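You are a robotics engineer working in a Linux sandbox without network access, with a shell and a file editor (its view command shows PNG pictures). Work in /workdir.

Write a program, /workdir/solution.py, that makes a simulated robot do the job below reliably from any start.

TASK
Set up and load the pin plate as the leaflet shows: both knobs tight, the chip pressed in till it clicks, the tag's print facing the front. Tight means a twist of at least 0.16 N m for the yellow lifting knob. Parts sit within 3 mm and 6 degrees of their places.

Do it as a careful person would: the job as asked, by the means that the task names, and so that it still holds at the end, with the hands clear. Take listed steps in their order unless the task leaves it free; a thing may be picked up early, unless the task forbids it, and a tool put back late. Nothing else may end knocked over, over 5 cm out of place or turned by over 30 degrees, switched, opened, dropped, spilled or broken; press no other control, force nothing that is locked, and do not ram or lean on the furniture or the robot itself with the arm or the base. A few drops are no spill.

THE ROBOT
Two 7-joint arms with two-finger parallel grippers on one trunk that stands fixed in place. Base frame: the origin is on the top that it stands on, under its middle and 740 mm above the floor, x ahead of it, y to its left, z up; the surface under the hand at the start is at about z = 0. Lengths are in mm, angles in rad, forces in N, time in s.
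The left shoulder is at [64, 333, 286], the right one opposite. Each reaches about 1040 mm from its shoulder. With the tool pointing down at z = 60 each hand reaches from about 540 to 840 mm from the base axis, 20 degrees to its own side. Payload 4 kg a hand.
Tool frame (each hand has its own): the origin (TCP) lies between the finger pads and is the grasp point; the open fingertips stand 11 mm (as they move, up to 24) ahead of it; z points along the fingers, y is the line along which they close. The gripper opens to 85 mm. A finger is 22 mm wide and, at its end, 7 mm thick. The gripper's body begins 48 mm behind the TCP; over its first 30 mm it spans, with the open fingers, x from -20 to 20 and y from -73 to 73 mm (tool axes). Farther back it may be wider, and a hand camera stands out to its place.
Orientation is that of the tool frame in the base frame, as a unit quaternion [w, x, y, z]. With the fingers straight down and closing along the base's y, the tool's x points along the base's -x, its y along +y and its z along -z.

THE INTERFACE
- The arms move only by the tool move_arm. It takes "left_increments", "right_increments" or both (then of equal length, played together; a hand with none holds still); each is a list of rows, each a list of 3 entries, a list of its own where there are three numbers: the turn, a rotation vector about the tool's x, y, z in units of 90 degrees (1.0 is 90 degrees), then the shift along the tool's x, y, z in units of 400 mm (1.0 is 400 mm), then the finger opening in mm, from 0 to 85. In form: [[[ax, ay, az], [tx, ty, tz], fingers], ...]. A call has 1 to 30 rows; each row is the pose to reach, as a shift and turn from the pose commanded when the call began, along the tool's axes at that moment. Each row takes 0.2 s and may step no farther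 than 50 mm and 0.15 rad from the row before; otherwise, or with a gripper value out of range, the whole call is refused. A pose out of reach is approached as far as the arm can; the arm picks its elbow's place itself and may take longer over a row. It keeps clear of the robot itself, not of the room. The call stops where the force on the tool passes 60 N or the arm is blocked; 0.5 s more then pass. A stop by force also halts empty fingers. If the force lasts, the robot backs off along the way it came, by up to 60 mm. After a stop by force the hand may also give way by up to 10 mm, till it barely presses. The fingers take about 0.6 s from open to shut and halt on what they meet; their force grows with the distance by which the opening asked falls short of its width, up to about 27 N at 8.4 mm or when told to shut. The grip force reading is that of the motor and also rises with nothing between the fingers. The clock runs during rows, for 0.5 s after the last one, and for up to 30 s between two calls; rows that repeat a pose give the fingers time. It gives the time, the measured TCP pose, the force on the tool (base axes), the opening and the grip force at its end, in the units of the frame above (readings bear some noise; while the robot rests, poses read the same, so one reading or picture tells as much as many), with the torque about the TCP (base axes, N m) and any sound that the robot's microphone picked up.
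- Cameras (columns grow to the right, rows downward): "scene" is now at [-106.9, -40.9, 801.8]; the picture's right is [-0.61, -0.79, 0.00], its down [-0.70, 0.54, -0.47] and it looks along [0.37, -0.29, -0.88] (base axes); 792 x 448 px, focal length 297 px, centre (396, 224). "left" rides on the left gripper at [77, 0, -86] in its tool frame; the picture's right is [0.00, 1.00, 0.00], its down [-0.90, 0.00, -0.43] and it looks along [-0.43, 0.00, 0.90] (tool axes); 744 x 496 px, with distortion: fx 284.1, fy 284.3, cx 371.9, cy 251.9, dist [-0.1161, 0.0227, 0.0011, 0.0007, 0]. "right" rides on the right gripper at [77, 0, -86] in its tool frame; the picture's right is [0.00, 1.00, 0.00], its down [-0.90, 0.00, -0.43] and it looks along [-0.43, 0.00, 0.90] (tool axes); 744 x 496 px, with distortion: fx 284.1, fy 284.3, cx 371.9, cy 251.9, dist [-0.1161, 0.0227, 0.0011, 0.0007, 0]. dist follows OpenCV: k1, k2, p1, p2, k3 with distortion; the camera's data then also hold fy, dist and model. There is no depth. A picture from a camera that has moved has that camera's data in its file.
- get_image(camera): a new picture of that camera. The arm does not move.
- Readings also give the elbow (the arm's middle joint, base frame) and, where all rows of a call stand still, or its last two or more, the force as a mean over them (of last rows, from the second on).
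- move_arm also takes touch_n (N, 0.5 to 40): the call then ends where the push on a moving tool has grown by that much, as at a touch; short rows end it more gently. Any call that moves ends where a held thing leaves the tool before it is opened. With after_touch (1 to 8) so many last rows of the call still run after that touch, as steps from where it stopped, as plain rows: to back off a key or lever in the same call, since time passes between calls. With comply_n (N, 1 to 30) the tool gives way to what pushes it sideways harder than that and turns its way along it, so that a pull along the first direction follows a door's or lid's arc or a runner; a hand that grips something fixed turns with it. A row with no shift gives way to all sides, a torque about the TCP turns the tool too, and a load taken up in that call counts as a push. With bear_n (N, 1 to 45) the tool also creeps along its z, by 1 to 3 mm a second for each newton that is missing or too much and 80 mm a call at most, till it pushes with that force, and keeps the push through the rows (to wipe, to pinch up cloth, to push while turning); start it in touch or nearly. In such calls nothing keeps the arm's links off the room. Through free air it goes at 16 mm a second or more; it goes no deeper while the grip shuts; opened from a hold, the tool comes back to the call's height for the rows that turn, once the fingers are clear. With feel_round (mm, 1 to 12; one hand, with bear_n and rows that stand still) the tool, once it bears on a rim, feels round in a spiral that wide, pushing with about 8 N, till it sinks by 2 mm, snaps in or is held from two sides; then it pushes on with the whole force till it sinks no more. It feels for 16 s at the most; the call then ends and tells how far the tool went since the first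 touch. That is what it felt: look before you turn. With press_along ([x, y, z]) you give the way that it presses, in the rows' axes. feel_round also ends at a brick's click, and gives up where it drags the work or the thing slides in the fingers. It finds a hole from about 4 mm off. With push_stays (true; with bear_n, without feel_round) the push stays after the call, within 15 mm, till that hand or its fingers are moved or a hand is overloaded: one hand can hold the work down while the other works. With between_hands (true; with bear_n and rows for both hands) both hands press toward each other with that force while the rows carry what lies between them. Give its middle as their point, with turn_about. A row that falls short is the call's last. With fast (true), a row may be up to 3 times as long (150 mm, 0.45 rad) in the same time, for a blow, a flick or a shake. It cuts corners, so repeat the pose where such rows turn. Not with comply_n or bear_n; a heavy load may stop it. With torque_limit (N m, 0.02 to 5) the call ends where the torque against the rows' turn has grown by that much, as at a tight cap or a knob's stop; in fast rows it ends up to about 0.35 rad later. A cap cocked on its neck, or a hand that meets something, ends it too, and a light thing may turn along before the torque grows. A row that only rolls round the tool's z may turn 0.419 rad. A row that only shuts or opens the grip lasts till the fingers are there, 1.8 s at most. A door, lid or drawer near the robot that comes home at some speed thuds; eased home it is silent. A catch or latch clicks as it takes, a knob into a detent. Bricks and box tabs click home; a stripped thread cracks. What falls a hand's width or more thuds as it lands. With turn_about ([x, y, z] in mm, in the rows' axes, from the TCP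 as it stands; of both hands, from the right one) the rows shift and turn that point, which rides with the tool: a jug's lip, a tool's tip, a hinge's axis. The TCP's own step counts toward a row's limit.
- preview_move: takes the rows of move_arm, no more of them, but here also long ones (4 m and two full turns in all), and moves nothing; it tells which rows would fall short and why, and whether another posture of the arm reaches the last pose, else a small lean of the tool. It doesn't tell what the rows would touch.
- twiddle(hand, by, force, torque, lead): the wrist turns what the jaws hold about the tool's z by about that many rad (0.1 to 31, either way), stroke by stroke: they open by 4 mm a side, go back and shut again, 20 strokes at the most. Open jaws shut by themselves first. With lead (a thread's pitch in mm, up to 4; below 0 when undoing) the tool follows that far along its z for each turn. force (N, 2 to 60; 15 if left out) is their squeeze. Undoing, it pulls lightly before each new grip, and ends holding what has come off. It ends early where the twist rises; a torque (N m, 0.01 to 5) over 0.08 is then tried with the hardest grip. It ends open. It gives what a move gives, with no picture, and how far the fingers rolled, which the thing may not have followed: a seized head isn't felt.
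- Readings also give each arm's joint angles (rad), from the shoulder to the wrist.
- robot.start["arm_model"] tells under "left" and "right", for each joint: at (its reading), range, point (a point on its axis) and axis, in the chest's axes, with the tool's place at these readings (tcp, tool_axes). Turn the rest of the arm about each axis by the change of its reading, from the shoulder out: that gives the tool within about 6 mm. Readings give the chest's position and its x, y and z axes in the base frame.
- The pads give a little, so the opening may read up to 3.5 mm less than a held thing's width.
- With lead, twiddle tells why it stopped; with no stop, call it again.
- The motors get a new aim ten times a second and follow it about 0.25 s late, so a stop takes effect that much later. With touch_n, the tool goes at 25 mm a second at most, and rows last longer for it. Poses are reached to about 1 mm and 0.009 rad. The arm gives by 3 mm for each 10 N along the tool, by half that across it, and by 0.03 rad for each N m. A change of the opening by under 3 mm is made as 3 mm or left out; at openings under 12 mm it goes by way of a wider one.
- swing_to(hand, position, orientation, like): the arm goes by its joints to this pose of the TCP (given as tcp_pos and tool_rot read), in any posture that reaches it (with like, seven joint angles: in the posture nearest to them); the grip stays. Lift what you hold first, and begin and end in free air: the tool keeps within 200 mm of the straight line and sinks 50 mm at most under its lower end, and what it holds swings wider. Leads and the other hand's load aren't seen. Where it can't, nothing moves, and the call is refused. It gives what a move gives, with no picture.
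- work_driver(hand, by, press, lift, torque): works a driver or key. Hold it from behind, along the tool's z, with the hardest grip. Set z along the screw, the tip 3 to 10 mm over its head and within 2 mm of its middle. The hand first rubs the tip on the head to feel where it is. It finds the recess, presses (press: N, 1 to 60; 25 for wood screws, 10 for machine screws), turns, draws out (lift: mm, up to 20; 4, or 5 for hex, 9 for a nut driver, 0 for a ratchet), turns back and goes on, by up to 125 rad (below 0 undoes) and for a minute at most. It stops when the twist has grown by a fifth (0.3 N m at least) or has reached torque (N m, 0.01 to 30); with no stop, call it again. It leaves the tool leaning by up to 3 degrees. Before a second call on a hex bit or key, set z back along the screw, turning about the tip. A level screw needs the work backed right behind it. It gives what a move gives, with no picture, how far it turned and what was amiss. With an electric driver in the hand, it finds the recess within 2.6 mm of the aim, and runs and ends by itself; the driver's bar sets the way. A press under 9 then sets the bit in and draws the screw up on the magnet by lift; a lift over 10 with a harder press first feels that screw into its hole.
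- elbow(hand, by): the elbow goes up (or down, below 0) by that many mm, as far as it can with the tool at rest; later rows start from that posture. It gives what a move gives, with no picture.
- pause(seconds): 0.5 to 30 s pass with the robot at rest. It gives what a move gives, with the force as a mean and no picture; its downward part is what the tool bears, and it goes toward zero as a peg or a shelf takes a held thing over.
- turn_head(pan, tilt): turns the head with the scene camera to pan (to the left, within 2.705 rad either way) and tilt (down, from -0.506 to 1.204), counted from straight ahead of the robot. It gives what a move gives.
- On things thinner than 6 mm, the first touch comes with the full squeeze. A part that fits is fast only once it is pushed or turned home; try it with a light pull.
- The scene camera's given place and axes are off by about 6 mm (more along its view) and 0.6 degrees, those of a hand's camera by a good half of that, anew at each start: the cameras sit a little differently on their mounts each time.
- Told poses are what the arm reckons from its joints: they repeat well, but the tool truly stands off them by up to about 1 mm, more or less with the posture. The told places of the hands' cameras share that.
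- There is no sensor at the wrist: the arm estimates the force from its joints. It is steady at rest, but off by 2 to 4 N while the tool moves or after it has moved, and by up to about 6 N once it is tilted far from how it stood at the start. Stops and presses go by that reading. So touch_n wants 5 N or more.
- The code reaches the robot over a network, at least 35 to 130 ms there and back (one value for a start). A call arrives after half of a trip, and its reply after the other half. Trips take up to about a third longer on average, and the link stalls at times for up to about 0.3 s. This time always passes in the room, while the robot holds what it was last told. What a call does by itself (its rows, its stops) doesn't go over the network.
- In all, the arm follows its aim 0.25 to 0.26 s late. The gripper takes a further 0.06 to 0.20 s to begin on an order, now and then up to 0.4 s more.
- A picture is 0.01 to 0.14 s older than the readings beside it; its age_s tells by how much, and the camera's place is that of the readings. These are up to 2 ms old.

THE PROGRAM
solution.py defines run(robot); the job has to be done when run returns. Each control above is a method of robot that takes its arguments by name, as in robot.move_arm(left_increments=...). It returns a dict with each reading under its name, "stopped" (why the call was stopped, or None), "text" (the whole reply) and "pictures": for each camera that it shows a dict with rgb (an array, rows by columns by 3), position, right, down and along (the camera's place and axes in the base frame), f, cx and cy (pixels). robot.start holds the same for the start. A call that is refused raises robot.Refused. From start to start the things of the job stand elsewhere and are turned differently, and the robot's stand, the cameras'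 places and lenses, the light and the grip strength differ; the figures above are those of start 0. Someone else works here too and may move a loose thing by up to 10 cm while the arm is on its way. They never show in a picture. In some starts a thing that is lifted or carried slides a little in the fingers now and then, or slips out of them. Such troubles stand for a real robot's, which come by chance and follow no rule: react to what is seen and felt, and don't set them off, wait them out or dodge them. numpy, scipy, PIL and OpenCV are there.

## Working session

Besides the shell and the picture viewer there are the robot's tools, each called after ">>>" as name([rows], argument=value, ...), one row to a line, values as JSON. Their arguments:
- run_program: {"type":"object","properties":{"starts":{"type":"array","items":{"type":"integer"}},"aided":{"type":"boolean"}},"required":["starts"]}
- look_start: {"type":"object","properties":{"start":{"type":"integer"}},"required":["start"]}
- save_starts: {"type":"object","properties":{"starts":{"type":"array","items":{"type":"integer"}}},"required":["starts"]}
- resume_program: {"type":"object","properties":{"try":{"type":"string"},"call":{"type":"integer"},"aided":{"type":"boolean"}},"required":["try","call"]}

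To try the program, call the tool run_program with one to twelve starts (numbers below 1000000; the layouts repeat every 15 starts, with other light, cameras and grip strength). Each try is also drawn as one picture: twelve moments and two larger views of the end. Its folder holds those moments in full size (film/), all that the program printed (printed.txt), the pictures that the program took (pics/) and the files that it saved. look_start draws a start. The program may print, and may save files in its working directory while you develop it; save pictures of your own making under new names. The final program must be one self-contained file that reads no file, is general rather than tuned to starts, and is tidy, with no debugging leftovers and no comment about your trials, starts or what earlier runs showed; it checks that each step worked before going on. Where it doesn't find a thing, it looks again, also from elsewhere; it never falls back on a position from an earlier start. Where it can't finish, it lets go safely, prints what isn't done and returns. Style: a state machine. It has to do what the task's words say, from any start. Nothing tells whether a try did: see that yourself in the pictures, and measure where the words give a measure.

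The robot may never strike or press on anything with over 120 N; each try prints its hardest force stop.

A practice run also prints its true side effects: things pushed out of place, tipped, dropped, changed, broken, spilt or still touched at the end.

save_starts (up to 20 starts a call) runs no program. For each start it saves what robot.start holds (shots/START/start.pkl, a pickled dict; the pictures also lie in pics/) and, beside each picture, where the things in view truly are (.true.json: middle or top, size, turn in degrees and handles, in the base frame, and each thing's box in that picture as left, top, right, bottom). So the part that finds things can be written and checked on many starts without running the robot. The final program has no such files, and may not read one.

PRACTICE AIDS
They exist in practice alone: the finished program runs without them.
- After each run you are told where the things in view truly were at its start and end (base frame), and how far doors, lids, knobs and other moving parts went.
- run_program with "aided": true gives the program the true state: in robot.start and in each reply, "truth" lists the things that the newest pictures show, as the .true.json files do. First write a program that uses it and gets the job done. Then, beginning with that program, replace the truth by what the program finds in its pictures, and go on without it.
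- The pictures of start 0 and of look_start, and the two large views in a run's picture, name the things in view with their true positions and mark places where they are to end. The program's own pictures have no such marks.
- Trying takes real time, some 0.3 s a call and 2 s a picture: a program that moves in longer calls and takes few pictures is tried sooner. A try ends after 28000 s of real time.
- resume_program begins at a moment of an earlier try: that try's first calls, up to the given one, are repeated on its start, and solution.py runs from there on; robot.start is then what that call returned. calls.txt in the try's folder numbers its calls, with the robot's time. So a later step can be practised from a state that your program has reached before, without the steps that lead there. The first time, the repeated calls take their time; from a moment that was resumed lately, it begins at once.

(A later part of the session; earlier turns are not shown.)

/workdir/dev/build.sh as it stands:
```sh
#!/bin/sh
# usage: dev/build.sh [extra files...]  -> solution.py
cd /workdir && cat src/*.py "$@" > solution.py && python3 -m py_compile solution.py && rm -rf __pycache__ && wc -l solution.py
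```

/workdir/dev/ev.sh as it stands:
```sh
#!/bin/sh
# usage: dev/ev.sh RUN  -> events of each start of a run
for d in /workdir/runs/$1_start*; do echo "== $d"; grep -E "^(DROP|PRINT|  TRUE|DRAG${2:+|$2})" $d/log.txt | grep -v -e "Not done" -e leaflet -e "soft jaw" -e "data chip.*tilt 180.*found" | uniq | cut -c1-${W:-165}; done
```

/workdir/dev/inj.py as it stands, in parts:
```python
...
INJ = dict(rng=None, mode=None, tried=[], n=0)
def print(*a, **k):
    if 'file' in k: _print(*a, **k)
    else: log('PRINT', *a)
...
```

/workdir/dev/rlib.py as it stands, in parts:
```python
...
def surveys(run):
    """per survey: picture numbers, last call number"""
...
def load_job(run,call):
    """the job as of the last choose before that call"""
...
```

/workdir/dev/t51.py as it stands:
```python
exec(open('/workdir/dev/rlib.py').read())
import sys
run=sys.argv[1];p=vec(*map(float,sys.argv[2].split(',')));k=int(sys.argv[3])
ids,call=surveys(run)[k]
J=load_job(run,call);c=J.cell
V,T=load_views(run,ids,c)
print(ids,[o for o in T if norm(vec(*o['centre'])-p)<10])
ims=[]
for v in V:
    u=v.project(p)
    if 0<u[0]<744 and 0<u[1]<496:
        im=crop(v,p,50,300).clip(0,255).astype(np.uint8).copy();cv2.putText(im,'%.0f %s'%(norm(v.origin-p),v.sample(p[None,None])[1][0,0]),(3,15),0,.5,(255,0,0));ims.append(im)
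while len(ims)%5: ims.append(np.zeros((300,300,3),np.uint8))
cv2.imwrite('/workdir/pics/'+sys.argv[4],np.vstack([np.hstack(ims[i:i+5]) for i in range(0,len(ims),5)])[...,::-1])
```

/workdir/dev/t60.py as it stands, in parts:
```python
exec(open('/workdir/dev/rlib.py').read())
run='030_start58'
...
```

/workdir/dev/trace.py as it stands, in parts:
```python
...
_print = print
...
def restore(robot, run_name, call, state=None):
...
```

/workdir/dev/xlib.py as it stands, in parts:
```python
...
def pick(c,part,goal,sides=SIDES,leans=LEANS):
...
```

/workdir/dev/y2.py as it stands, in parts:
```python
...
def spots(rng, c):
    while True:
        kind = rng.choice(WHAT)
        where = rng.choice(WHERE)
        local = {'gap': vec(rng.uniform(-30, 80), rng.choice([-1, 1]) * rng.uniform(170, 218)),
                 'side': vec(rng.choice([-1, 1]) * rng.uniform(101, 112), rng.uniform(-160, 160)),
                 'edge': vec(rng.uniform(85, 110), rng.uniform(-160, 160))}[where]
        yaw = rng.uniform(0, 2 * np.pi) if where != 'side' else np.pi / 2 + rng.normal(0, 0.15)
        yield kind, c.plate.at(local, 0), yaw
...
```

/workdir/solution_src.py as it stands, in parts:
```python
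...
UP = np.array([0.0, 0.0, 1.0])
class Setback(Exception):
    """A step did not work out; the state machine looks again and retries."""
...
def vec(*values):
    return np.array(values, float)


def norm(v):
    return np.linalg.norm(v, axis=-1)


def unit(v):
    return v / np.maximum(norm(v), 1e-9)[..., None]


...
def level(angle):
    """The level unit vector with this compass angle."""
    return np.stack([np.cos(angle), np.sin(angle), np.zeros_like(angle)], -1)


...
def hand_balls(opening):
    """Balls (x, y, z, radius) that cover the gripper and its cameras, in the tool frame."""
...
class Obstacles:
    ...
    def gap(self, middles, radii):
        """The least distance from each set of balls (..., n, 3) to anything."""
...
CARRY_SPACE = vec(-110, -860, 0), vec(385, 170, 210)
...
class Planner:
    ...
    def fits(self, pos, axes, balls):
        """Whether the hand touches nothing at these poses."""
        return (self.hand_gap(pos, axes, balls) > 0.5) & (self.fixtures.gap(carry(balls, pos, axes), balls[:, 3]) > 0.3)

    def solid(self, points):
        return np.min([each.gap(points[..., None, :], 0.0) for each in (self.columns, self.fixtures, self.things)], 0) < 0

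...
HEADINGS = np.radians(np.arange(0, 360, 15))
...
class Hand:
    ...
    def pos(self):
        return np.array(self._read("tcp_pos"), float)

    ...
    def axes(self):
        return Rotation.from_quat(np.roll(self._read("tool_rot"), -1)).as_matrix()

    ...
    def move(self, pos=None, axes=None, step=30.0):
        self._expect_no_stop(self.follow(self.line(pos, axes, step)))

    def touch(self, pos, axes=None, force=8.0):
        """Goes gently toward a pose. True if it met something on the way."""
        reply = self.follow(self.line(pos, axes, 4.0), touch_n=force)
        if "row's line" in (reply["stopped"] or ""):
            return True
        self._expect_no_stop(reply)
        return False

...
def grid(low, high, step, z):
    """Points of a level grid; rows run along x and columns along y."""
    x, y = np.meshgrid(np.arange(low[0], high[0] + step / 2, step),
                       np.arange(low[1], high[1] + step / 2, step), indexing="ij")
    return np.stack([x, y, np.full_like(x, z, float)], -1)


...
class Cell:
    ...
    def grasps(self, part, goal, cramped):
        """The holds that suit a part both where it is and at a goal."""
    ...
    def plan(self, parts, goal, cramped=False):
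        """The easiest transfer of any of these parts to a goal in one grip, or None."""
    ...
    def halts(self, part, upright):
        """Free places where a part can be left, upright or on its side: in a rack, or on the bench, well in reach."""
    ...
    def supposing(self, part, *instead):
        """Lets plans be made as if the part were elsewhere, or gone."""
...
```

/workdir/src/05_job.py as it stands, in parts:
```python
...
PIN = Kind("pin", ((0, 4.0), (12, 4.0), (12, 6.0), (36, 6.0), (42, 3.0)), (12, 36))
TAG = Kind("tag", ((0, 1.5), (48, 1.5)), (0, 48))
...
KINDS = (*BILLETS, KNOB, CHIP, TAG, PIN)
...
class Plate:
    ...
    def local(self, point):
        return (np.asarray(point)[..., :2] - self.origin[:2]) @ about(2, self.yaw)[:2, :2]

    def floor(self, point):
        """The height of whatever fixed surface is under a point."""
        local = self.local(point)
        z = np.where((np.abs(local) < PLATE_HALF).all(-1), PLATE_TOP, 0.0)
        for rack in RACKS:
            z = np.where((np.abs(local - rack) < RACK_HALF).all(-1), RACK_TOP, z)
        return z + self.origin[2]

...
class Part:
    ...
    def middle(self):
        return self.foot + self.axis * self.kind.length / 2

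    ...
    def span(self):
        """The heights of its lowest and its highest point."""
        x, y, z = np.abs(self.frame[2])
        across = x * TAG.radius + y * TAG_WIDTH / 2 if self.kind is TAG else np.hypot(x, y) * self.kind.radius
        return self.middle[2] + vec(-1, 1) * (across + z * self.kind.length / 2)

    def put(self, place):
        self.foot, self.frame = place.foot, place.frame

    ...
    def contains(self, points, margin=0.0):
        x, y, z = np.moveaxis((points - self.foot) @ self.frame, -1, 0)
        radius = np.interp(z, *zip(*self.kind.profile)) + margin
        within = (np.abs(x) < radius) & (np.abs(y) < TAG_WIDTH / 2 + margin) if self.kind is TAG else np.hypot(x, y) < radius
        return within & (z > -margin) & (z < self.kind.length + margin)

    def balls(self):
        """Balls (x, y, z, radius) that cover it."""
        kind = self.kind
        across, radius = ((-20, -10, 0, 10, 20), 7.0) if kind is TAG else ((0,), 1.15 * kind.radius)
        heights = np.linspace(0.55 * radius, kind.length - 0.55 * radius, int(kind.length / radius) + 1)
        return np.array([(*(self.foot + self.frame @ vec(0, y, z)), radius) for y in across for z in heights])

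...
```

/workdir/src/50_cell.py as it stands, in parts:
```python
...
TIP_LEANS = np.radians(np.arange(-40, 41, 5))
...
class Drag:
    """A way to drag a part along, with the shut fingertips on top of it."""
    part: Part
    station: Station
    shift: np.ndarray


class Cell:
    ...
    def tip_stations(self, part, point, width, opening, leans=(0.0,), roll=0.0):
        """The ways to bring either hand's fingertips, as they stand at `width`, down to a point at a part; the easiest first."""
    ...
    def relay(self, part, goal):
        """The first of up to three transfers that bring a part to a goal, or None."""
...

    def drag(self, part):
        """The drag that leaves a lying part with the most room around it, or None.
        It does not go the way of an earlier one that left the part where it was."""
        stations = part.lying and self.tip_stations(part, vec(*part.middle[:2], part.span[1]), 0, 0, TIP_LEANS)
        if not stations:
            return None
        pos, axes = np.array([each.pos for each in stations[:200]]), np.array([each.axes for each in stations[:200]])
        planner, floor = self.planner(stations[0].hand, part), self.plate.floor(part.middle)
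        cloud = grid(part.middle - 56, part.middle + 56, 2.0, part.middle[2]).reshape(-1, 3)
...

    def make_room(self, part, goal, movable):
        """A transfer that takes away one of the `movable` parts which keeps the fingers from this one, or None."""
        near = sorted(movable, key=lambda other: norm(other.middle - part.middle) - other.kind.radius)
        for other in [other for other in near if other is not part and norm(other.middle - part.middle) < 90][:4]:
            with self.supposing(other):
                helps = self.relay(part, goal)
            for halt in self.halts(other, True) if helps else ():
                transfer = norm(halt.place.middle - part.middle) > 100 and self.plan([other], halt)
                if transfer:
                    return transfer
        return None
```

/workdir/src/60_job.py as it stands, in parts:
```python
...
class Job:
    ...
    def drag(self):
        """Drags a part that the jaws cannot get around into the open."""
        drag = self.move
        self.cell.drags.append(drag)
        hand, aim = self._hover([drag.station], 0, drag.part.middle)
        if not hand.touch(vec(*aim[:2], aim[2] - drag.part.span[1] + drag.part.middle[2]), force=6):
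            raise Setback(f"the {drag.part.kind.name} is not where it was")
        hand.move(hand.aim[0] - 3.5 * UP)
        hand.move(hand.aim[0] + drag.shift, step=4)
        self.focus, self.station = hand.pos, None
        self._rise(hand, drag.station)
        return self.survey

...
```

```bash
cd /workdir; python3 - <<'E'
def sub(f,a,b):
    s=open(f).read(); assert s.count(a)==1,(f,a,s.count(a)); open(f,'w').write(s.replace(a,b))
C='src/50_cell.py';J='src/60_job.py'
s=open(C).read()
a=s.index('    def drag(self, part):');b=s.index('    def make_room')
new='''    def ways_out(self, part, planner):
        """Level shifts that would leave a lying part with more room around it, the best first.
        None goes the way of an earlier drag that left it where it was."""
        cloud = grid(part.middle - 56, part.middle + 56, 2.0, part.middle[2]).reshape(-1, 3)
        below = cloud * (1, 1, 0) + (part.middle[2] - part.kind.radius + 1.5) * UP
        body, around = below[part.contains(cloud, -1.0)], below[part.contains(cloud, 18)]
        shares = np.linspace(0, 1, 13)[:, None, None]

        def crowd(shift):
            """How hemmed in the part is once it has moved so far: by things around it, and by the arm's column."""
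            column = planner.columns.gap((part.middle + shift)[None], 0.0)
            return planner.solid(around + shift).mean() + 0.003 * max(70 - column, 0)

        failed = [unit(drag.shift) for drag in self.drags if norm(drag.part.middle - part.middle) < 5]
        ways = [way for way in level(HEADINGS) if all(way @ other < 0.9 for other in failed)]
        options, now = [], crowd(np.zeros(3))
        for length, way in itertools.product((14, 28, 42, 56, 80), ways):
            # A round part rolls, and so follows only half of what the fingers do across it.
            shift = length * way
            across = (shift - part.axis * (part.axis @ shift)) * (1, 1, 0) * (part.kind is not TAG)
            moved, end = shift - across / 2, part.middle + shift
            inside = (end > CARRY_SPACE[0]).all() and (end < CARRY_SPACE[1]).all()
            cost = crowd(moved) + 0.0003 * length
            if norm(across) < 15 and inside and self.plate.floor(end) == self.plate.floor(part.middle) and cost < now - 0.01:
                touching = planner.solid(body + shares * moved).sum(-1)
                options += [(cost, shift)] * int(touching.max() <= touching[0])
        return [shift for _, shift in sorted(options, key=lambda option: option[0])]

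    def drag(self, part):
        """The best drag that the fingers have room for, or None."""
        planner, stations = self.planner(self.hands["right"], part), None
        for shift in self.ways_out(part, planner)[:15] if part.lying else ():
            if part.kind is TAG:
                back = unit(-shift) * (((part.balls()[:, :3] - part.middle) @ unit(-shift)).max() + 20)
                point = vec(*(part.middle + back)[:2], self.plate.floor(part.middle) + 1.5)
                stations, shift = self.tip_stations(None, point, 0, 0, TIP_LEANS[::2]), shift + 8 * unit(shift)
            elif stations is None:
                stations = self.tip_stations(part, vec(*part.middle[:2], part.span[1]), 0, 0, TIP_LEANS)
            for station in stations[:200]:
                if planner.fits(np.linspace(station.pos, station.pos + shift, 13), station.axes, hand_balls(0)).all():
                    return Drag(part, station, shift)
        return None

'''
open(C,'w').write(s[:a]+new+s[b:])
sub(C,'''    """A way to drag a part along, with the shut fingertips on top of it."""''','''    """A way to move a part along with the shut fingertips: on top of a round one, or behind a tag."""''')
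sub(J,'''        if not hand.touch(vec(*aim[:2], aim[2] - drag.part.span[1] + drag.part.middle[2]), force=6):
            raise Setback(f"the {drag.part.kind.name} is not where it was")
        hand.move(hand.aim[0] - 3.5 * UP)
        hand.move(hand.aim[0] + drag.shift, step=4)
        self.focus, self.station = hand.pos, None
''','''        if not hand.touch(aim - 7 * UP, force=6):
            raise Setback(f"the {drag.part.kind.name} is not where it was")
        hand.move(hand.aim[0] + (1.5 if drag.part.kind is TAG else -3.0) * UP)
        hand.touch(hand.aim[0] + drag.shift, force=18)
        self.focus, self.station = hand.pos, None
''')
E
dev/build.sh; cat > dev/t61.py <<'E'
exec(open('/workdir/dev/rlib.py').read())
for run,k in (('029_start48',-1),('030_start48',1),('030_start48',-1)):
    ids,call=surveys(run)[k]
    J=load_job(run,call+1);c=J.cell
    tag=[p for p in c.parts if p.kind is TAG][0];goal=[g for g in J.goals if g.place.kind is TAG][0]
    print(run,call,tag.middle,c.plate.local(tag.middle),tag.frame[:,0],tag.span)
    print(np.round(c.ways_out(tag,c.planner(c.hands['right'],tag)))[:,:2].tolist())
    t0=time.process_time();d=c.drag(tag);print('  ',d and (d.shift,d.station.pos,d.station.hand.side,d.station.axes[:,1:].T),time.process_time()-t0)
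    if d:
        tag.put(tag.moved(d.shift-8*unit(d.shift)));c.holds={};t=c.relay(tag,goal);print('  then',t and t.cost)
E
OPENBLAS_NUM_THREADS=1 timeout 550 python3 dev/t61.py
```

```text
2062 solution.py
029_start48 600 [ 179.49 -198.18    5.49] [-20.43 191.04] [ 0.21 -0.09 -0.97] [-1.9  12.88]
[[-77.0, 21.0], [-54.0, 14.0], [-41.0, 11.0], [-27.0, 7.0], [-24.0, 14.0], [-42.0, 0.0], [-28.0, 0.0], [-56.0, 0.0], [-14.0, 4.0], [-12.0, 7.0], [-14.0, 0.0], [-10.0, 10.0], [-27.0, -7.0], [-7.0, 12.0], [-41.0, -11.0], [-14.0, -4.0]]
   (array([-50.,   0.,   0.]), array([ 231.32, -198.18,   26.83]), 'left', array([[ 0.  ,  1.  ,  0.  ],
       [ 0.17, -0.  , -0.98]])) 4.603308789
  then None
030_start48 76 [ 198.04 -581.95    6.64] [  -1.48 -192.72] [ 0.13  0.18 -0.98] [-2.32 15.6 ]
[[-54.0, -14.0], [-80.0, 0.0], [-56.0, 0.0], [-41.0, -11.0], [-42.0, 0.0], [-28.0, 0.0], [80.0, 0.0], [-27.0, -7.0]]
   (array([-61.82, -16.56,   0.  ]), array([ 244.99, -571.15,   26.86]), 'right', array([[ 0.  ,  1.  ,  0.  ],
       [ 0.17, -0.  , -0.98]])) 1.2527310379999967
  then 2.7020671973504107
030_start48 196 [ 191.62 -583.11    6.64] [  -7.89 -193.88] [ 0.12  0.19 -0.98] [-2.32 15.6 ]
[[-77.0, -21.0], [-54.0, -14.0], [-80.0, 0.0], [-56.0, 0.0], [-41.0, -11.0], [-42.0, 0.0], [-27.0, -7.0], [-28.0, 0.0], [-24.0, -14.0], [-27.0, 7.0], [-14.0, -4.0], [-14.0, 0.0], [80.0, 0.0]]
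   (array([-85.  , -22.78,   0.  ]), array([ 239.4 , -573.75,   26.86]), 'right', array([[-0.26, -0.97,  0.  ],
       [ 0.17, -0.04, -0.98]])) 1.348162323000004
  then 2.2135294627729367
```

```bash
cd /workdir; ls runs/030_start48/state* runs/029_start48/state*; sed -n 74,79p runs/030_start48/calls.txt | cut -c1-120; cat > dev/y3.py <<'E'

# development only: continues a rescue from a logged moment
RATES = dict.fromkeys(KINDS, 0)
def run(robot):
    INJ['rng'] = np.random.default_rng(0)
    J = restore(robot, RUN, CALL); c = J.cell; J.checked_step = 1; J.fruitless = 1
    state = J.choose
    while state:
        if state == J.fetch and J.move.goal.step: break
        try: state = state()
        except Setback as e:
            print(state.__name__, e); J.setbacks += 1; J.fruitless += 1; state = J.recover if J.setbacks < 4 else None
    _print(J.setbacks, len(c.drags), [(p.kind.name, p.middle, p.axis) for p in c.parts if p.kind is TAG])
E
echo "RUN, CALL = '030_start48', 76" > /tmp/a.py; dev/build.sh dev/trace.py dev/inj.py dev/y3.py /tmp/a.py
```

```text
runs/029_start48/state0184.pkl
runs/029_start48/state0236.pkl
runs/029_start48/state0288.pkl
runs/029_start48/state0340.pkl
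runs/029_start48/state0392.pkl
runs/029_start48/state0444.pkl
runs/029_start48/state0496.pkl
runs/029_start48/state0548.pkl
runs/029_start48/state0600.pkl
runs/030_start48/state0076.pkl
runs/030_start48/state0116.pkl
runs/030_start48/state0156.pkl
runs/030_start48/state0196.pkl
74 154.8 s get_image
75 161.1 s swing_to
76 161.1 s get_image
77 200.9 s swing_to
78 202.7 s move_arm
79 205.6 s swing_to
2262 solution.py
```

>>> resume_program(try="030_start48", call=76, aided=true)

```text
start 48: the program ran to its end; ended at 286 s after 40 calls; force stops 0; side effects: none; picture: runs/031_start48/film.png
truly, at the start (base frame, mm): nest pin middle [286.0, -668.0, 25.0], turned 90.0 degrees; nest pin middle [286.0, -632.0, 25.0], turned 90.0 degrees; nest pin middle [250.0, -668.0, 25.0], turned 90.0 degrees; nest pin middle [286.0, -148.0, 25.0], turned 90.0 degrees; nest pin middle [286.0, -112.0, 25.0], turned 90.0 degrees; nest pin middle [250.0, -148.0, 25.0], turned 90.0 degrees; nest pin middle [250.0, -632.0, 25.0], turned 90.0 degrees; nest pin middle [214.0, -668.0, 25.0], turned 90.0 degrees; nest pin middle [214.0, -632.0, 25.0], turned 90.0 degrees; nest pin middle [250.0, -112.0, 25.0], turned 90.0 degrees; nest pin middle [214.0, -148.0, 25.0], turned 90.0 degrees; nest pin middle [214.0, -112.0, 25.0], turned 90.0 degrees; brass billet middle [4.0, -665.0, 30.0], turned -39.0 degrees; aluminium billet middle [251.0, 5.0, 30.0], turned 170.0 degrees; aluminium billet middle [142.0, -773.0, 30.0], turned 99.0 degrees; brass billet middle [76.0, -226.0, 30.0], turned -35.0 degrees
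truly, at the end (base frame, mm): nest pin middle [286.0, -668.0, 25.0], turned 90.0 degrees; nest pin middle [286.0, -632.0, 25.0], turned 90.0 degrees; nest pin middle [250.0, -668.0, 25.0], turned 90.0 degrees; nest pin middle [286.0, -148.0, 25.0], turned 90.0 degrees; nest pin middle [286.0, -112.0, 25.0], turned 90.0 degrees; nest pin middle [250.0, -148.0, 25.0], turned 90.0 degrees; nest pin middle [250.0, -632.0, 25.0], turned 90.0 degrees; nest pin middle [214.0, -668.0, 25.0], turned 90.0 degrees; nest pin middle [214.0, -632.0, 25.0], turned 90.0 degrees; nest pin middle [250.0, -112.0, 25.0], turned 90.0 degrees; nest pin middle [214.0, -148.0, 25.0], turned 90.0 degrees; nest pin middle [214.0, -112.0, 25.0], turned 90.0 degrees; brass billet middle [4.0, -665.0, 30.0], turned -39.0 degrees; aluminium billet middle [251.0, 5.0, 30.0], turned 170.0 degrees; aluminium billet middle [142.0, -773.0, 30.0], turned 99.0 degrees; brass billet middle [76.0, -226.0, 30.0], turned -35.0 degrees
0 1 [('tag', array([ 234.09, -571.34,   23.81]), array([ 0.,  0., -1.]))]
```

```bash
cd /workdir; W=220 dev/ev.sh 031 FETCH; grep -A10 "^DRAG" runs/031_start48/log.txt | cut -c1-330; tail -5 runs/031_start48/log.txt | cut -c1-200;  OPENBLAS_NUM_THREADS=1 python3 dev/t51.py 031_start48 225,-575,15 0 g1.png
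```

```text
== /workdir/runs/031_start48
DRAG
  TRUE green order tag [235.0, -572.0, 24.0] tilt 180 yaw 26.0 found 1.1 [ 0.  0. -1.]
DRAG
    78 t197 swing l   pos [405.8 387.  334.4] F [-0.4 -1.5  0.7] T [ 0.09  0.15 -0.22] op 85.1 gf 0.1 q [ 0.9   0.18  1.28  1.69 -0.18  1.4  -2.55]  
    79 t198 move_ r 2  pos [ 133.7 -694.1  333.6] F [-0.7  0.3 -0.4] T [ 0.05 -0.13  0.04] op 0.0 gf 32.8 q   
    80 t202 swing r   pos [ 245.3 -571.2  107.6] F [-2.5 -0.8  0.4] T [ 0.05 -0.48  0.06] op 0.0 gf 33.2 q [-0.47  0.35  0.77  2.36 -0.78  0.6  -1.27]  
    81 t202 picture 0 right truth [('nest pin', [250.0, -632.0, 25.0], 0, 90.0)]
  bias [ 0.06  0.5  -0.12] at [ 198.04 -581.95    6.64]
    82 t202 move_ r 1  pos [ 245.1 -570.7  107.6] F [-2.8 -1.2  0.2] T [ 0.2  -0.4  -0.06] op 0.0 gf 33.0 q   
    83 t205 move_ r 22 {'touch_n': 6} pos [ 245.  -570.7   73.2] F [-0.4 -1.3  2.1] T [ 0.16 -0.06 -0.02] op 0.0 gf 30.5 q [-0.59  0.45  0.64  2.4  -1.    0.51 -1.05] stopped in row 11 (right hand): the force on the tool changed by as much as was asked; the commanded pose now lies on the row's line, as far along as the tool got 
    84 t206 move_ r 1  pos [ 244.8 -570.5   74.3] F [ 0.7 -1.1 -1.1] T [0.18 0.08 0.01] op 0.0 gf 32.9 q   
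    85 t210 move_ r 17 {'touch_n': 18} pos [ 183.  -587.3   75.1] F [ 0.3 -2.2  1.9] T [ 0.35  0.05 -0.02] op 0.0 gf 33.1 q [-0.8   0.44  0.67  2.42 -0.96  0.55 -0.84]  
    86 t211 move_ r 3  pos [ 182.3 -587.1   94.7] F [-2.9 -1.2 -0.9] T [ 0.08 -0.52  0.02] op 0.0 gf 32.7 q   
  plate Plate(origin=array([ 199.74, -389.23,   -0.19]), yaw=np.float64(-0.0011748061766803034)) {'right': array([-2.22,  1.3 ,  6.06,  0.  ,  0.  ,  0.  ]), 'left': array([ 2.88,  2.64, -6.  , -0.  ,
  parts [('pin', [213, -667, 25], 1), ('pin', [213, -631, 25], 1), ('pin', [249, -667, 25], 1), ('pin', [249, -631, 25], 1), ('pin', [285, -667, 25], 1), ('pin', [285, -631, 25], 1), ('pin', [214, -14
  done [0, 0, 0, 0, 0, 0, 0, 0, 0, 0, 0, 0, 0, 0, 0, 0, 0, 0, 0, 0] cpu 9.4
  TRUE green order tag [235.0, -572.0, 24.0] tilt 180 yaw 26.0 found 1.1 [ 0.  0. -1.]
CHOOSE
[1, 2, 3, 4, 5, 6, 7, 8, 9, 10, 11, 12, 13] []
```

View /workdir/pics/g1.png

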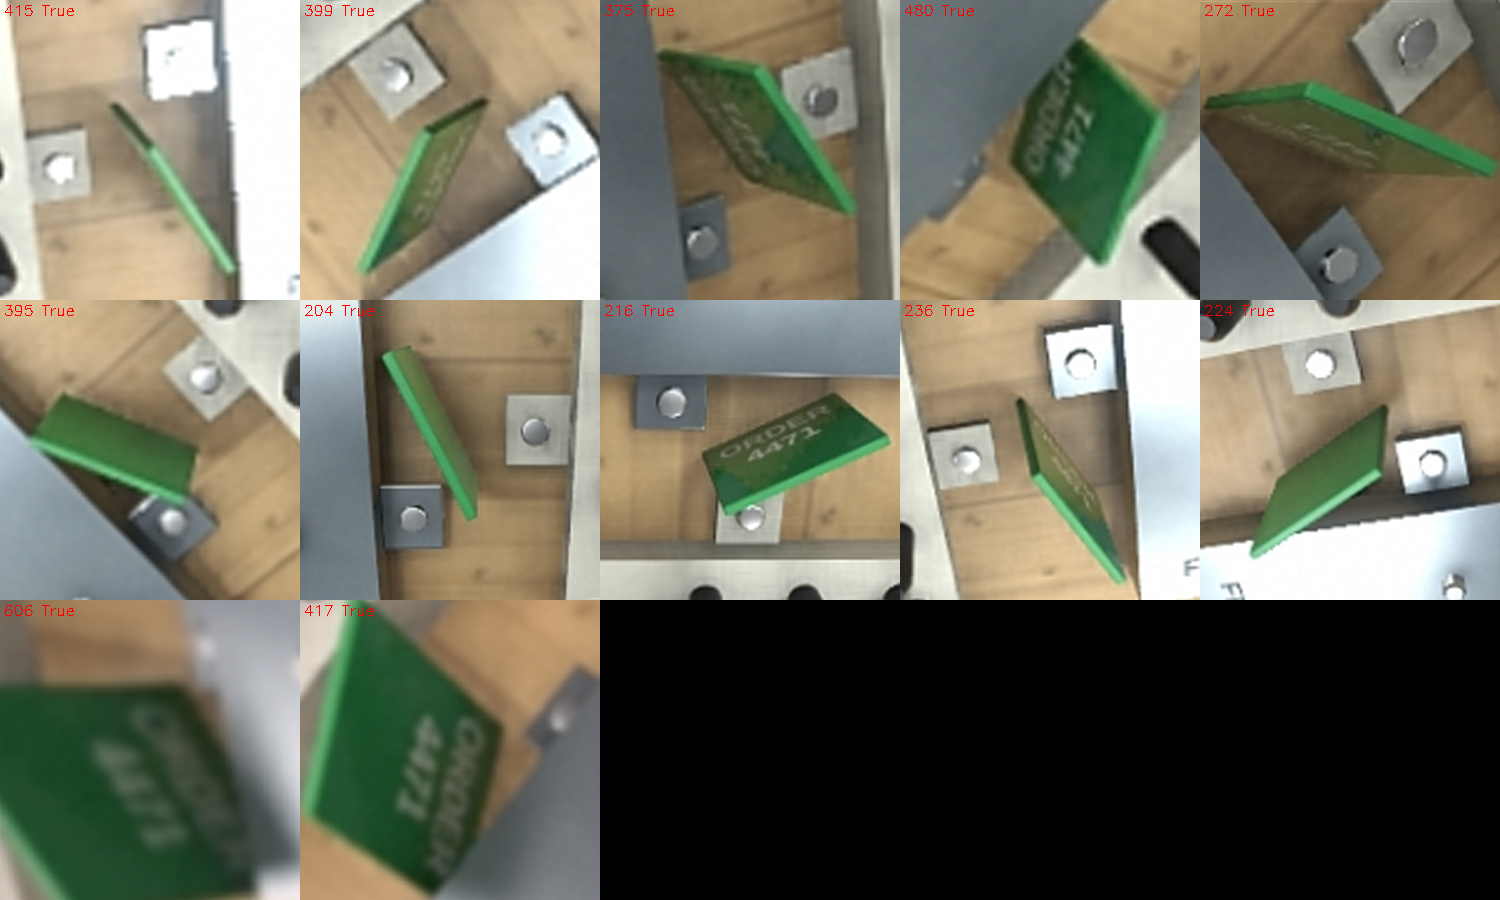

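```bash
cd /workdir; python3 - <<'E'
def sub(f,a,b):
    s=open(f).read(); assert s.count(a)==1,(f,a,s.count(a)); open(f,'w').write(s.replace(a,b))
sub('src/60_job.py','''        if not hand.touch(aim - 7 * UP, force=6):
''','''        if not hand.touch(aim - 7 * UP, force=6) or hand.pos[2] > aim[2] + 5:
''')
E
cat > dev/t62.py <<'E'
exec(open('/workdir/dev/rlib.py').read())
J=load_job('031_start48',9999);c=J.cell
tag=[p for p in c.parts if p.kind is TAG][0];goal=[g for g in J.goals if g.place.kind is TAG][0]
print(tag.middle,tag.frame)
for trial in (0,1):
    if trial:
        for g,p in zip(J.goals,[p for p in c.parts if p.kind is PIN]): p.put(g.place)
    c.holds={}
    t0=time.process_time();t=c.relay(tag,goal);print('  ',t and (t.cost,t.opening,t.grasp.part.foot,t.pick.pos,t.goal.place.middle,t.goal.place.axis),time.process_time()-t0)
    for h in list(c.halts(tag,False))[:4]:
        p=c.plan([tag],h);
        with c.supposing(tag,h.place): on=[bool(c.plan([h.place],g)) for g in [goal,*c.halts(tag,True)]]
        print(h.place.middle,h.place.axis,len(c.grasps(tag,h,False)),p and p.cost,on)
E
OPENBLAS_NUM_THREADS=1 timeout 550 python3 dev/t62.py
```

```text
[ 234.09 -571.34   23.81] [[-0.44  0.9   0.  ]
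 [ 0.9   0.44  0.  ]
 [ 0.    0.   -1.  ]]
   None 9.149326429999999
[ 169.44 -649.2    27.81] [0. 1. 0.] 12 6.121628105590859 [False]
[ 169.44 -649.2    27.81] [-0. -1.  0.] 12 None [False]
[ 354.   -356.      1.31] [-1.  0.  0.] 6 None [False, False]
[ 354.   -356.      1.31] [-0. -1.  0.] 6 None [True, True]
   None 9.139162533999999
[ 169.44 -649.2    27.81] [0. 1. 0.] 12 5.150354422581305 [False]
[ 169.44 -649.2    27.81] [-0. -1.  0.] 12 None [False]
[ 276.   -196.      1.31] [-1.  0.  0.] 6 None [False, False]
[ 276.   -196.      1.31] [-0. -1.  0.] 6 None [False, False]
```

```bash
cd /workdir; sed -i "s/'edge': vec(/'lug': vec(rng.uniform(-25, 45), rng.choice([-1, 1]) * rng.uniform(188, 198)),\n                 'edge': vec(/" dev/y2.py; echo "WHAT, WHERE, ROUNDS = [TAG], ['lug'], 2" > /tmp/a.py; dev/build.sh dev/trace.py dev/inj.py dev/y2.py /tmp/a.py
```

```text
2293 solution.py
```

>>> run_program(starts=[48,49,51,53,55,58], aided=true)

```text
start 48: the program ran to its end; ended at 186 s after 79 calls; force stops 0; side effects: nest tag on the floor; picture: runs/032_start48/film.png
truly, at the start (base frame, mm): nest pin middle [286.0, -668.0, 25.0], turned 90.0 degrees; nest pin middle [286.0, -632.0, 25.0], turned 90.0 degrees; nest pin middle [250.0, -668.0, 25.0], turned 90.0 degrees; nest pin middle [286.0, -148.0, 25.0], turned 90.0 degrees; nest pin middle [286.0, -112.0, 25.0], turned 90.0 degrees; nest pin middle [250.0, -148.0, 25.0], turned 90.0 degrees; nest pin middle [250.0, -632.0, 25.0], turned 90.0 degrees; nest pin middle [214.0, -668.0, 25.0], turned 90.0 degrees; nest pin middle [214.0, -632.0, 25.0], turned 90.0 degrees; nest pin middle [250.0, -112.0, 25.0], turned 90.0 degrees; nest pin middle [214.0, -148.0, 25.0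], turned 90.0 degrees; nest pin middle [214.0, -112.0, 25.0], turned 90.0 degrees; brass billet middle [4.0, -665.0, 30.0], turned -39.0 degrees; aluminium billet middle [251.0, 5.0, 30.0], turned 170.0 degrees; aluminium billet middle [142.0, -773.0, 30.0], turned 99.0 degrees; brass billet middle [76.0, -226.0, 30.0], turned -35.0 degrees
truly, at the end (base frame, mm): nest pin middle [286.0, -668.0, 25.0], turned 90.0 degrees; nest pin middle [286.0, -632.0, 25.0], turned 90.0 degrees; nest pin middle [250.0, -668.0, 25.0], turned 90.0 degrees; nest pin middle [286.0, -148.0, 25.0], turned 90.0 degrees; nest pin middle [286.0, -112.0, 25.0], turned 90.0 degrees; nest pin middle [250.0, -148.0, 25.0], turned 90.0 degrees; nest pin middle [250.0, -632.0, 25.0], turned 90.0 degrees; nest pin middle [214.0, -668.0, 25.0], turned 90.0 degrees; nest pin middle [214.0, -632.0, 25.0], turned 90.0 degrees; nest pin middle [250.0, -112.0, 25.0], turned 90.0 degrees; nest pin middle [214.0, -148.0, 25.0], turned 90.0 degrees; nest pin middle [214.0, -112.0, 25.0], turned 90.0 degrees; brass billet middle [4.0, -665.0, 30.0], turned -39.0 degrees; aluminium billet middle [251.0, 5.0, 30.0], turned 170.0 degrees; aluminium billet middle [142.0, -773.0, 30.0], turned 99.0 degrees; brass billet middle [76.0, -226.0, 30.0], turned -35.0 degrees
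[('tag', False, 0, 0)]

start 49: the program ran to its end; ended at 477 s after 210 calls; force stops 0; side effects: none; picture: runs/032_start49/film.png
truly, at the start (base frame, mm): nest pin middle [286.0, -668.0, 25.0], turned 90.0 degrees; nest pin middle [286.0, -632.0, 25.0], turned 90.0 degrees; nest pin middle [250.0, -668.0, 25.0], turned 90.0 degrees; nest pin middle [286.0, -148.0, 25.0], turned 90.0 degrees; nest pin middle [286.0, -112.0, 25.0], turned 90.0 degrees; nest pin middle [250.0, -148.0, 25.0], turned 90.0 degrees; nest pin middle [250.0, -632.0, 25.0], turned 90.0 degrees; nest pin middle [214.0, -668.0, 25.0], turned 90.0 degrees; nest pin middle [214.0, -632.0, 25.0], turned 90.0 degrees; nest pin middle [250.0, -112.0, 25.0], turned 90.0 degrees; nest pin middle [214.0, -148.0, 25.0], turned 90.0 degrees; nest pin middle [214.0, -112.0, 25.0], turned 90.0 degrees; brass billet middle [279.0, -774.0, 30.0], turned 66.0 degrees; aluminium billet middle [357.0, -246.0, 30.0], turned -49.0 degrees; aluminium billet middle [363.0, -687.0, 30.0], turned -43.0 degrees; brass billet middle [332.0, -57.0, 30.0], turned -56.0 degrees
truly, at the end (base frame, mm): nest pin middle [286.0, -668.0, 25.0], turned 90.0 degrees; nest pin middle [286.0, -632.0, 25.0], turned 90.0 degrees; nest pin middle [250.0, -668.0, 25.0], turned 90.0 degrees; nest pin middle [286.0, -148.0, 25.0], turned 90.0 degrees; nest pin middle [286.0, -112.0, 25.0], turned 90.0 degrees; nest pin middle [250.0, -148.0, 25.0], turned 90.0 degrees; nest pin middle [250.0, -632.0, 25.0], turned 90.0 degrees; nest pin middle [214.0, -668.0, 25.0], turned 90.0 degrees; nest pin middle [214.0, -632.0, 25.0], turned 90.0 degrees; nest pin middle [250.0, -112.0, 25.0],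 turned 90.0 degrees; nest pin middle [214.0, -148.0, 25.0], turned 90.0 degrees; nest pin middle [214.0, -112.0, 25.0], turned 90.0 degrees; brass billet middle [279.0, -774.0, 30.0], turned 66.0 degrees; aluminium billet middle [357.0, -246.0, 30.0], turned -49.0 degrees; aluminium billet middle [363.0, -687.0, 30.0], turned -43.0 degrees; brass billet middle [332.0, -57.0, 30.0], turned -56.0 degrees
[('tag', True, 0, 0), ('tag', True, 0, 0)]

start 51: the program ran to its end; ended at 634 s after 273 calls; force stops 0; side effects: none; picture: runs/032_start51/film.png
truly, at the start (base frame, mm): nest pin middle [286.0, -668.0, 25.0], turned 90.0 degrees; nest pin middle [286.0, -632.0, 25.0], turned 90.0 degrees; nest pin middle [250.0, -668.0, 25.0], turned 90.0 degrees; nest pin middle [286.0, -148.0, 25.0], turned 90.0 degrees; nest pin middle [286.0, -112.0, 25.0], turned 90.0 degrees; nest pin middle [250.0, -148.0, 25.0], turned 90.0 degrees; nest pin middle [250.0, -632.0, 25.0], turned 90.0 degrees; nest pin middle [214.0, -668.0, 25.0], turned 90.0 degrees; nest pin middle [214.0, -632.0, 25.0], turned 90.0 degrees; nest pin middle [250.0, -112.0, 25.0], turned 90.0 degrees; nest pin middle [214.0, -148.0, 25.0], turned 90.0 degrees; nest pin middle [214.0, -112.0, 25.0], turned 90.0 degrees; brass billet middle [334.0, -534.0, 30.0], turned 38.0 degrees; aluminium billet middle [48.0, -204.0, 30.0], turned 142.0 degrees; aluminium billet middle [108.0, -724.0, 30.0], turned -1.0 degrees; brass billet middle [318.0, -292.0, 30.0], turned -83.0 degrees
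truly, at the end (base frame, mm): nest pin middle [286.0, -632.0, 25.0], turned 90.0 degrees; nest pin middle [250.0, -668.0, 25.0], turned 90.0 degrees; nest pin middle [286.0, -148.0, 25.0], turned 90.0 degrees; nest pin middle [286.0, -112.0, 25.0], turned 90.0 degrees; nest pin middle [250.0, -148.0, 25.0], turned 90.0 degrees; nest pin middle [250.0, -632.0, 25.0], turned 90.0 degrees; nest pin middle [214.0, -668.0, 25.0], turned 90.0 degrees; nest pin middle [214.0, -632.0, 25.0], turned 90.0 degrees; nest pin middle [250.0, -112.0, 25.0], turned 90.0 degrees; nest pin middle [214.0, -148.0, 25.0], turned 90.0 degrees; nest pin middle [214.0, -112.0, 25.0], turned 90.0 degrees; brass billet middle [334.0, -534.0, 30.0], turned 38.0 degrees; aluminium billet middle [48.0, -204.0, 30.0], turned 142.0 degrees; aluminium billet middle [108.0, -724.0, 30.0], turned -1.0 degrees; brass billet middle [318.0, -292.0, 30.0], turned -83.0 degrees; green order tag middle [170.0, -649.0, 27.0], turned 90.0 degrees
[('tag', True, 0, 1), ('tag', True, 1, 0)]

start 53: the program ran to its end; ended at 40 s after 24 calls; force stops 0; side effects: none; picture: runs/032_start53/film.png
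truly, at the start (base frame, mm): nest pin middle [286.0, -768.0, 25.0], turned 90.0 degrees; nest pin middle [286.0, -732.0, 25.0], turned 90.0 degrees; nest pin middle [250.0, -768.0, 25.0], turned 90.0 degrees; nest pin middle [286.0, -248.0, 25.0], turned 90.0 degrees; nest pin middle [286.0, -212.0, 25.0], turned 90.0 degrees; nest pin middle [250.0, -248.0, 25.0], turned 90.0 degrees; nest pin middle [250.0, -732.0, 25.0], turned 90.0 degrees; nest pin middle [214.0, -768.0, 25.0], turned 90.0 degrees; nest pin middle [214.0, -732.0, 25.0], turned 90.0 degrees; nest pin middle [250.0, -212.0, 25.0], turned 90.0 degrees; nest pin middle [214.0, -248.0, 25.0], turned 90.0 degrees; nest pin middle [214.0, -212.0, 25.0], turned 90.0 degrees; brass billet middle [175.0, -835.0, 30.0], turned -33.0 degrees; aluminium billet middle [152.0, -130.0, 30.0], turned -4.0 degrees; aluminium billet middle [113.0, -692.0, 30.0], turned 136.0 degrees; brass billet middle [53.0, -424.0, 30.0], turned -47.0 degrees
truly, at the end (base frame, mm): nest pin middle [286.0, -768.0, 25.0], turned 90.0 degrees; nest pin middle [286.0, -732.0, 25.0], turned 90.0 degrees; nest pin middle [250.0, -768.0, 25.0], turned 90.0 degrees; nest pin middle [286.0, -248.0, 25.0], turned 90.0 degrees; nest pin middle [286.0, -212.0, 25.0], turned 90.0 degrees; nest pin middle [250.0, -248.0, 25.0], turned 90.0 degrees; nest pin middle [250.0, -732.0, 25.0], turned 90.0 degrees; nest pin middle [214.0, -768.0, 25.0], turned 90.0 degrees; nest pin middle [214.0, -732.0, 25.0], turned 90.0 degrees; nest pin middle [250.0, -212.0, 25.0], turned 90.0 degrees; nest pin middle [214.0, -248.0, 25.0], turned 90.0 degrees; nest pin middle [214.0, -212.0, 25.0], turned 90.0 degrees; brass billet middle [175.0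, -835.0, 30.0], turned -33.0 degrees; aluminium billet middle [152.0, -130.0, 30.0], turned -4.0 degrees; aluminium billet middle [113.0, -692.0, 30.0], turned 136.0 degrees; brass billet middle [53.0, -424.0, 30.0], turned -47.0 degrees
[]

start 55: the program ran to its end; ended at 325 s after 133 calls; force stops 0; side effects: none; picture: runs/032_start55/film.png
truly, at the start (base frame, mm): nest pin middle [286.0, -668.0, 25.0], turned 90.0 degrees; nest pin middle [286.0, -632.0, 25.0], turned 90.0 degrees; nest pin middle [250.0, -668.0, 25.0], turned 90.0 degrees; nest pin middle [286.0, -148.0, 25.0], turned 90.0 degrees; nest pin middle [286.0, -112.0, 25.0], turned 90.0 degrees; nest pin middle [250.0, -148.0, 25.0], turned 90.0 degrees; nest pin middle [250.0, -632.0, 25.0], turned 90.0 degrees; nest pin middle [214.0, -668.0, 25.0], turned 90.0 degrees; nest pin middle [214.0, -632.0, 25.0], turned 90.0 degrees; nest pin middle [250.0, -112.0, 25.0], turned 90.0 degrees; brass billet middle [240.0, -770.0, 30.0], turned 57.0 degrees; aluminium billet middle [152.0, 74.0, 30.0], turned 45.0 degrees; aluminium billet middle [65.0, -418.0, 30.0], turned -79.0 degrees; brass billet middle [328.0, -21.0, 30.0], turned -21.0 degrees; green order tag middle [170.0, -650.0, 27.0], turned 90.0 degrees; yellow lifting knob middle [44.0, -617.0, 15.0], turned 82.0 degrees
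truly, at the end (base frame, mm): nest pin middle [286.0, -668.0, 25.0], turned 90.0 degrees; nest pin middle [286.0, -632.0, 25.0], turned 90.0 degrees; nest pin middle [250.0, -668.0, 25.0], turned 90.0 degrees; nest pin middle [286.0, -148.0, 25.0], turned 90.0 degrees; nest pin middle [286.0, -112.0, 25.0], turned 90.0 degrees; nest pin middle [250.0, -148.0, 25.0], turned 90.0 degrees; nest pin middle [250.0, -632.0, 25.0], turned 90.0 degrees; nest pin middle [214.0, -668.0, 25.0], turned 90.0 degrees; nest pin middle [214.0, -632.0, 25.0], turned 90.0 degrees; nest pin middle [250.0, -112.0, 25.0], turned 90.0 degrees; nest pin middle [214.0, -148.0, 25.0], turned 90.0 degrees; nest pin middle [214.0, -112.0, 25.0], turned 90.0 degrees; brass billet middle [240.0, -770.0, 30.0], turned 57.0 degrees; aluminium billet middle [152.0, 74.0, 30.0], turned 45.0 degrees; aluminium billet middle [65.0, -418.0, 30.0], turned -79.0 degrees; brass billet middle [328.0, -21.0, 30.0], turned -21.0 degrees
[('tag', True, 0, 0), ('tag', True, 0, 0)]

start 58: the program ran to its end; ended at 509 s after 225 calls; force stops 0; side effects: none; picture: runs/032_start58/film.png
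truly, at the start (base frame, mm): nest pin middle [286.0, -668.0, 25.0], turned 90.0 degrees; nest pin middle [286.0, -632.0, 25.0], turned 90.0 degrees; nest pin middle [250.0, -668.0, 25.0], turned 90.0 degrees; nest pin middle [286.0, -148.0, 25.0], turned 90.0 degrees; nest pin middle [286.0, -112.0, 25.0], turned 90.0 degrees; nest pin middle [250.0, -148.0, 25.0], turned 90.0 degrees; nest pin middle [250.0, -632.0, 25.0], turned 90.0 degrees; nest pin middle [214.0, -668.0, 25.0], turned 90.0 degrees; nest pin middle [214.0, -632.0, 25.0], turned 90.0 degrees; nest pin middle [250.0, -112.0, 25.0], turned 90.0 degrees; nest pin middle [214.0, -148.0, 25.0], turned 90.0 degrees; nest pin middle [214.0, -112.0, 25.0], turned 90.0 degrees; brass billet middle [344.0, -493.0, 30.0], turned 9.0 degrees; aluminium billet middle [253.0, -5.0, 30.0], turned -113.0 degrees; aluminium billet middle [257.0, -781.0, 30.0], turned -120.0 degrees; brass billet middle [160.0, 38.0, 30.0], turned 20.0 degrees
truly, at the end (base frame, mm): nest pin middle [286.0, -668.0, 25.0], turned 90.0 degrees; nest pin middle [286.0, -632.0, 25.0], turned 90.0 degrees; nest pin middle [250.0, -668.0, 25.0], turned 90.0 degrees; nest pin middle [286.0, -148.0, 25.0], turned 90.0 degrees; nest pin middle [286.0, -112.0, 25.0], turned 90.0 degrees; nest pin middle [250.0, -148.0, 25.0], turned 90.0 degrees; nest pin middle [250.0, -632.0, 25.0], turned 90.0 degrees; nest pin middle [214.0, -668.0, 25.0], turned 90.0 degrees; nest pin middle [214.0, -632.0, 25.0], turned 90.0 degrees; nest pin middle [250.0, -112.0, 25.0], turned 90.0 degrees; nest pin middle [214.0, -148.0, 25.0], turned 90.0 degrees; nest pin middle [214.0, -112.0, 25.0], turned 90.0 degrees; brass billet middle [344.0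, -493.0, 30.0], turned 9.0 degrees; aluminium billet middle [253.0, -5.0, 30.0], turned -113.0 degrees; aluminium billet middle [257.0, -781.0, 30.0], turned -120.0 degrees; brass billet middle [160.0, 38.0, 30.0], turned 20.0 degrees
[('tag', True, 0, 0), ('tag', True, 0, 0)]
```

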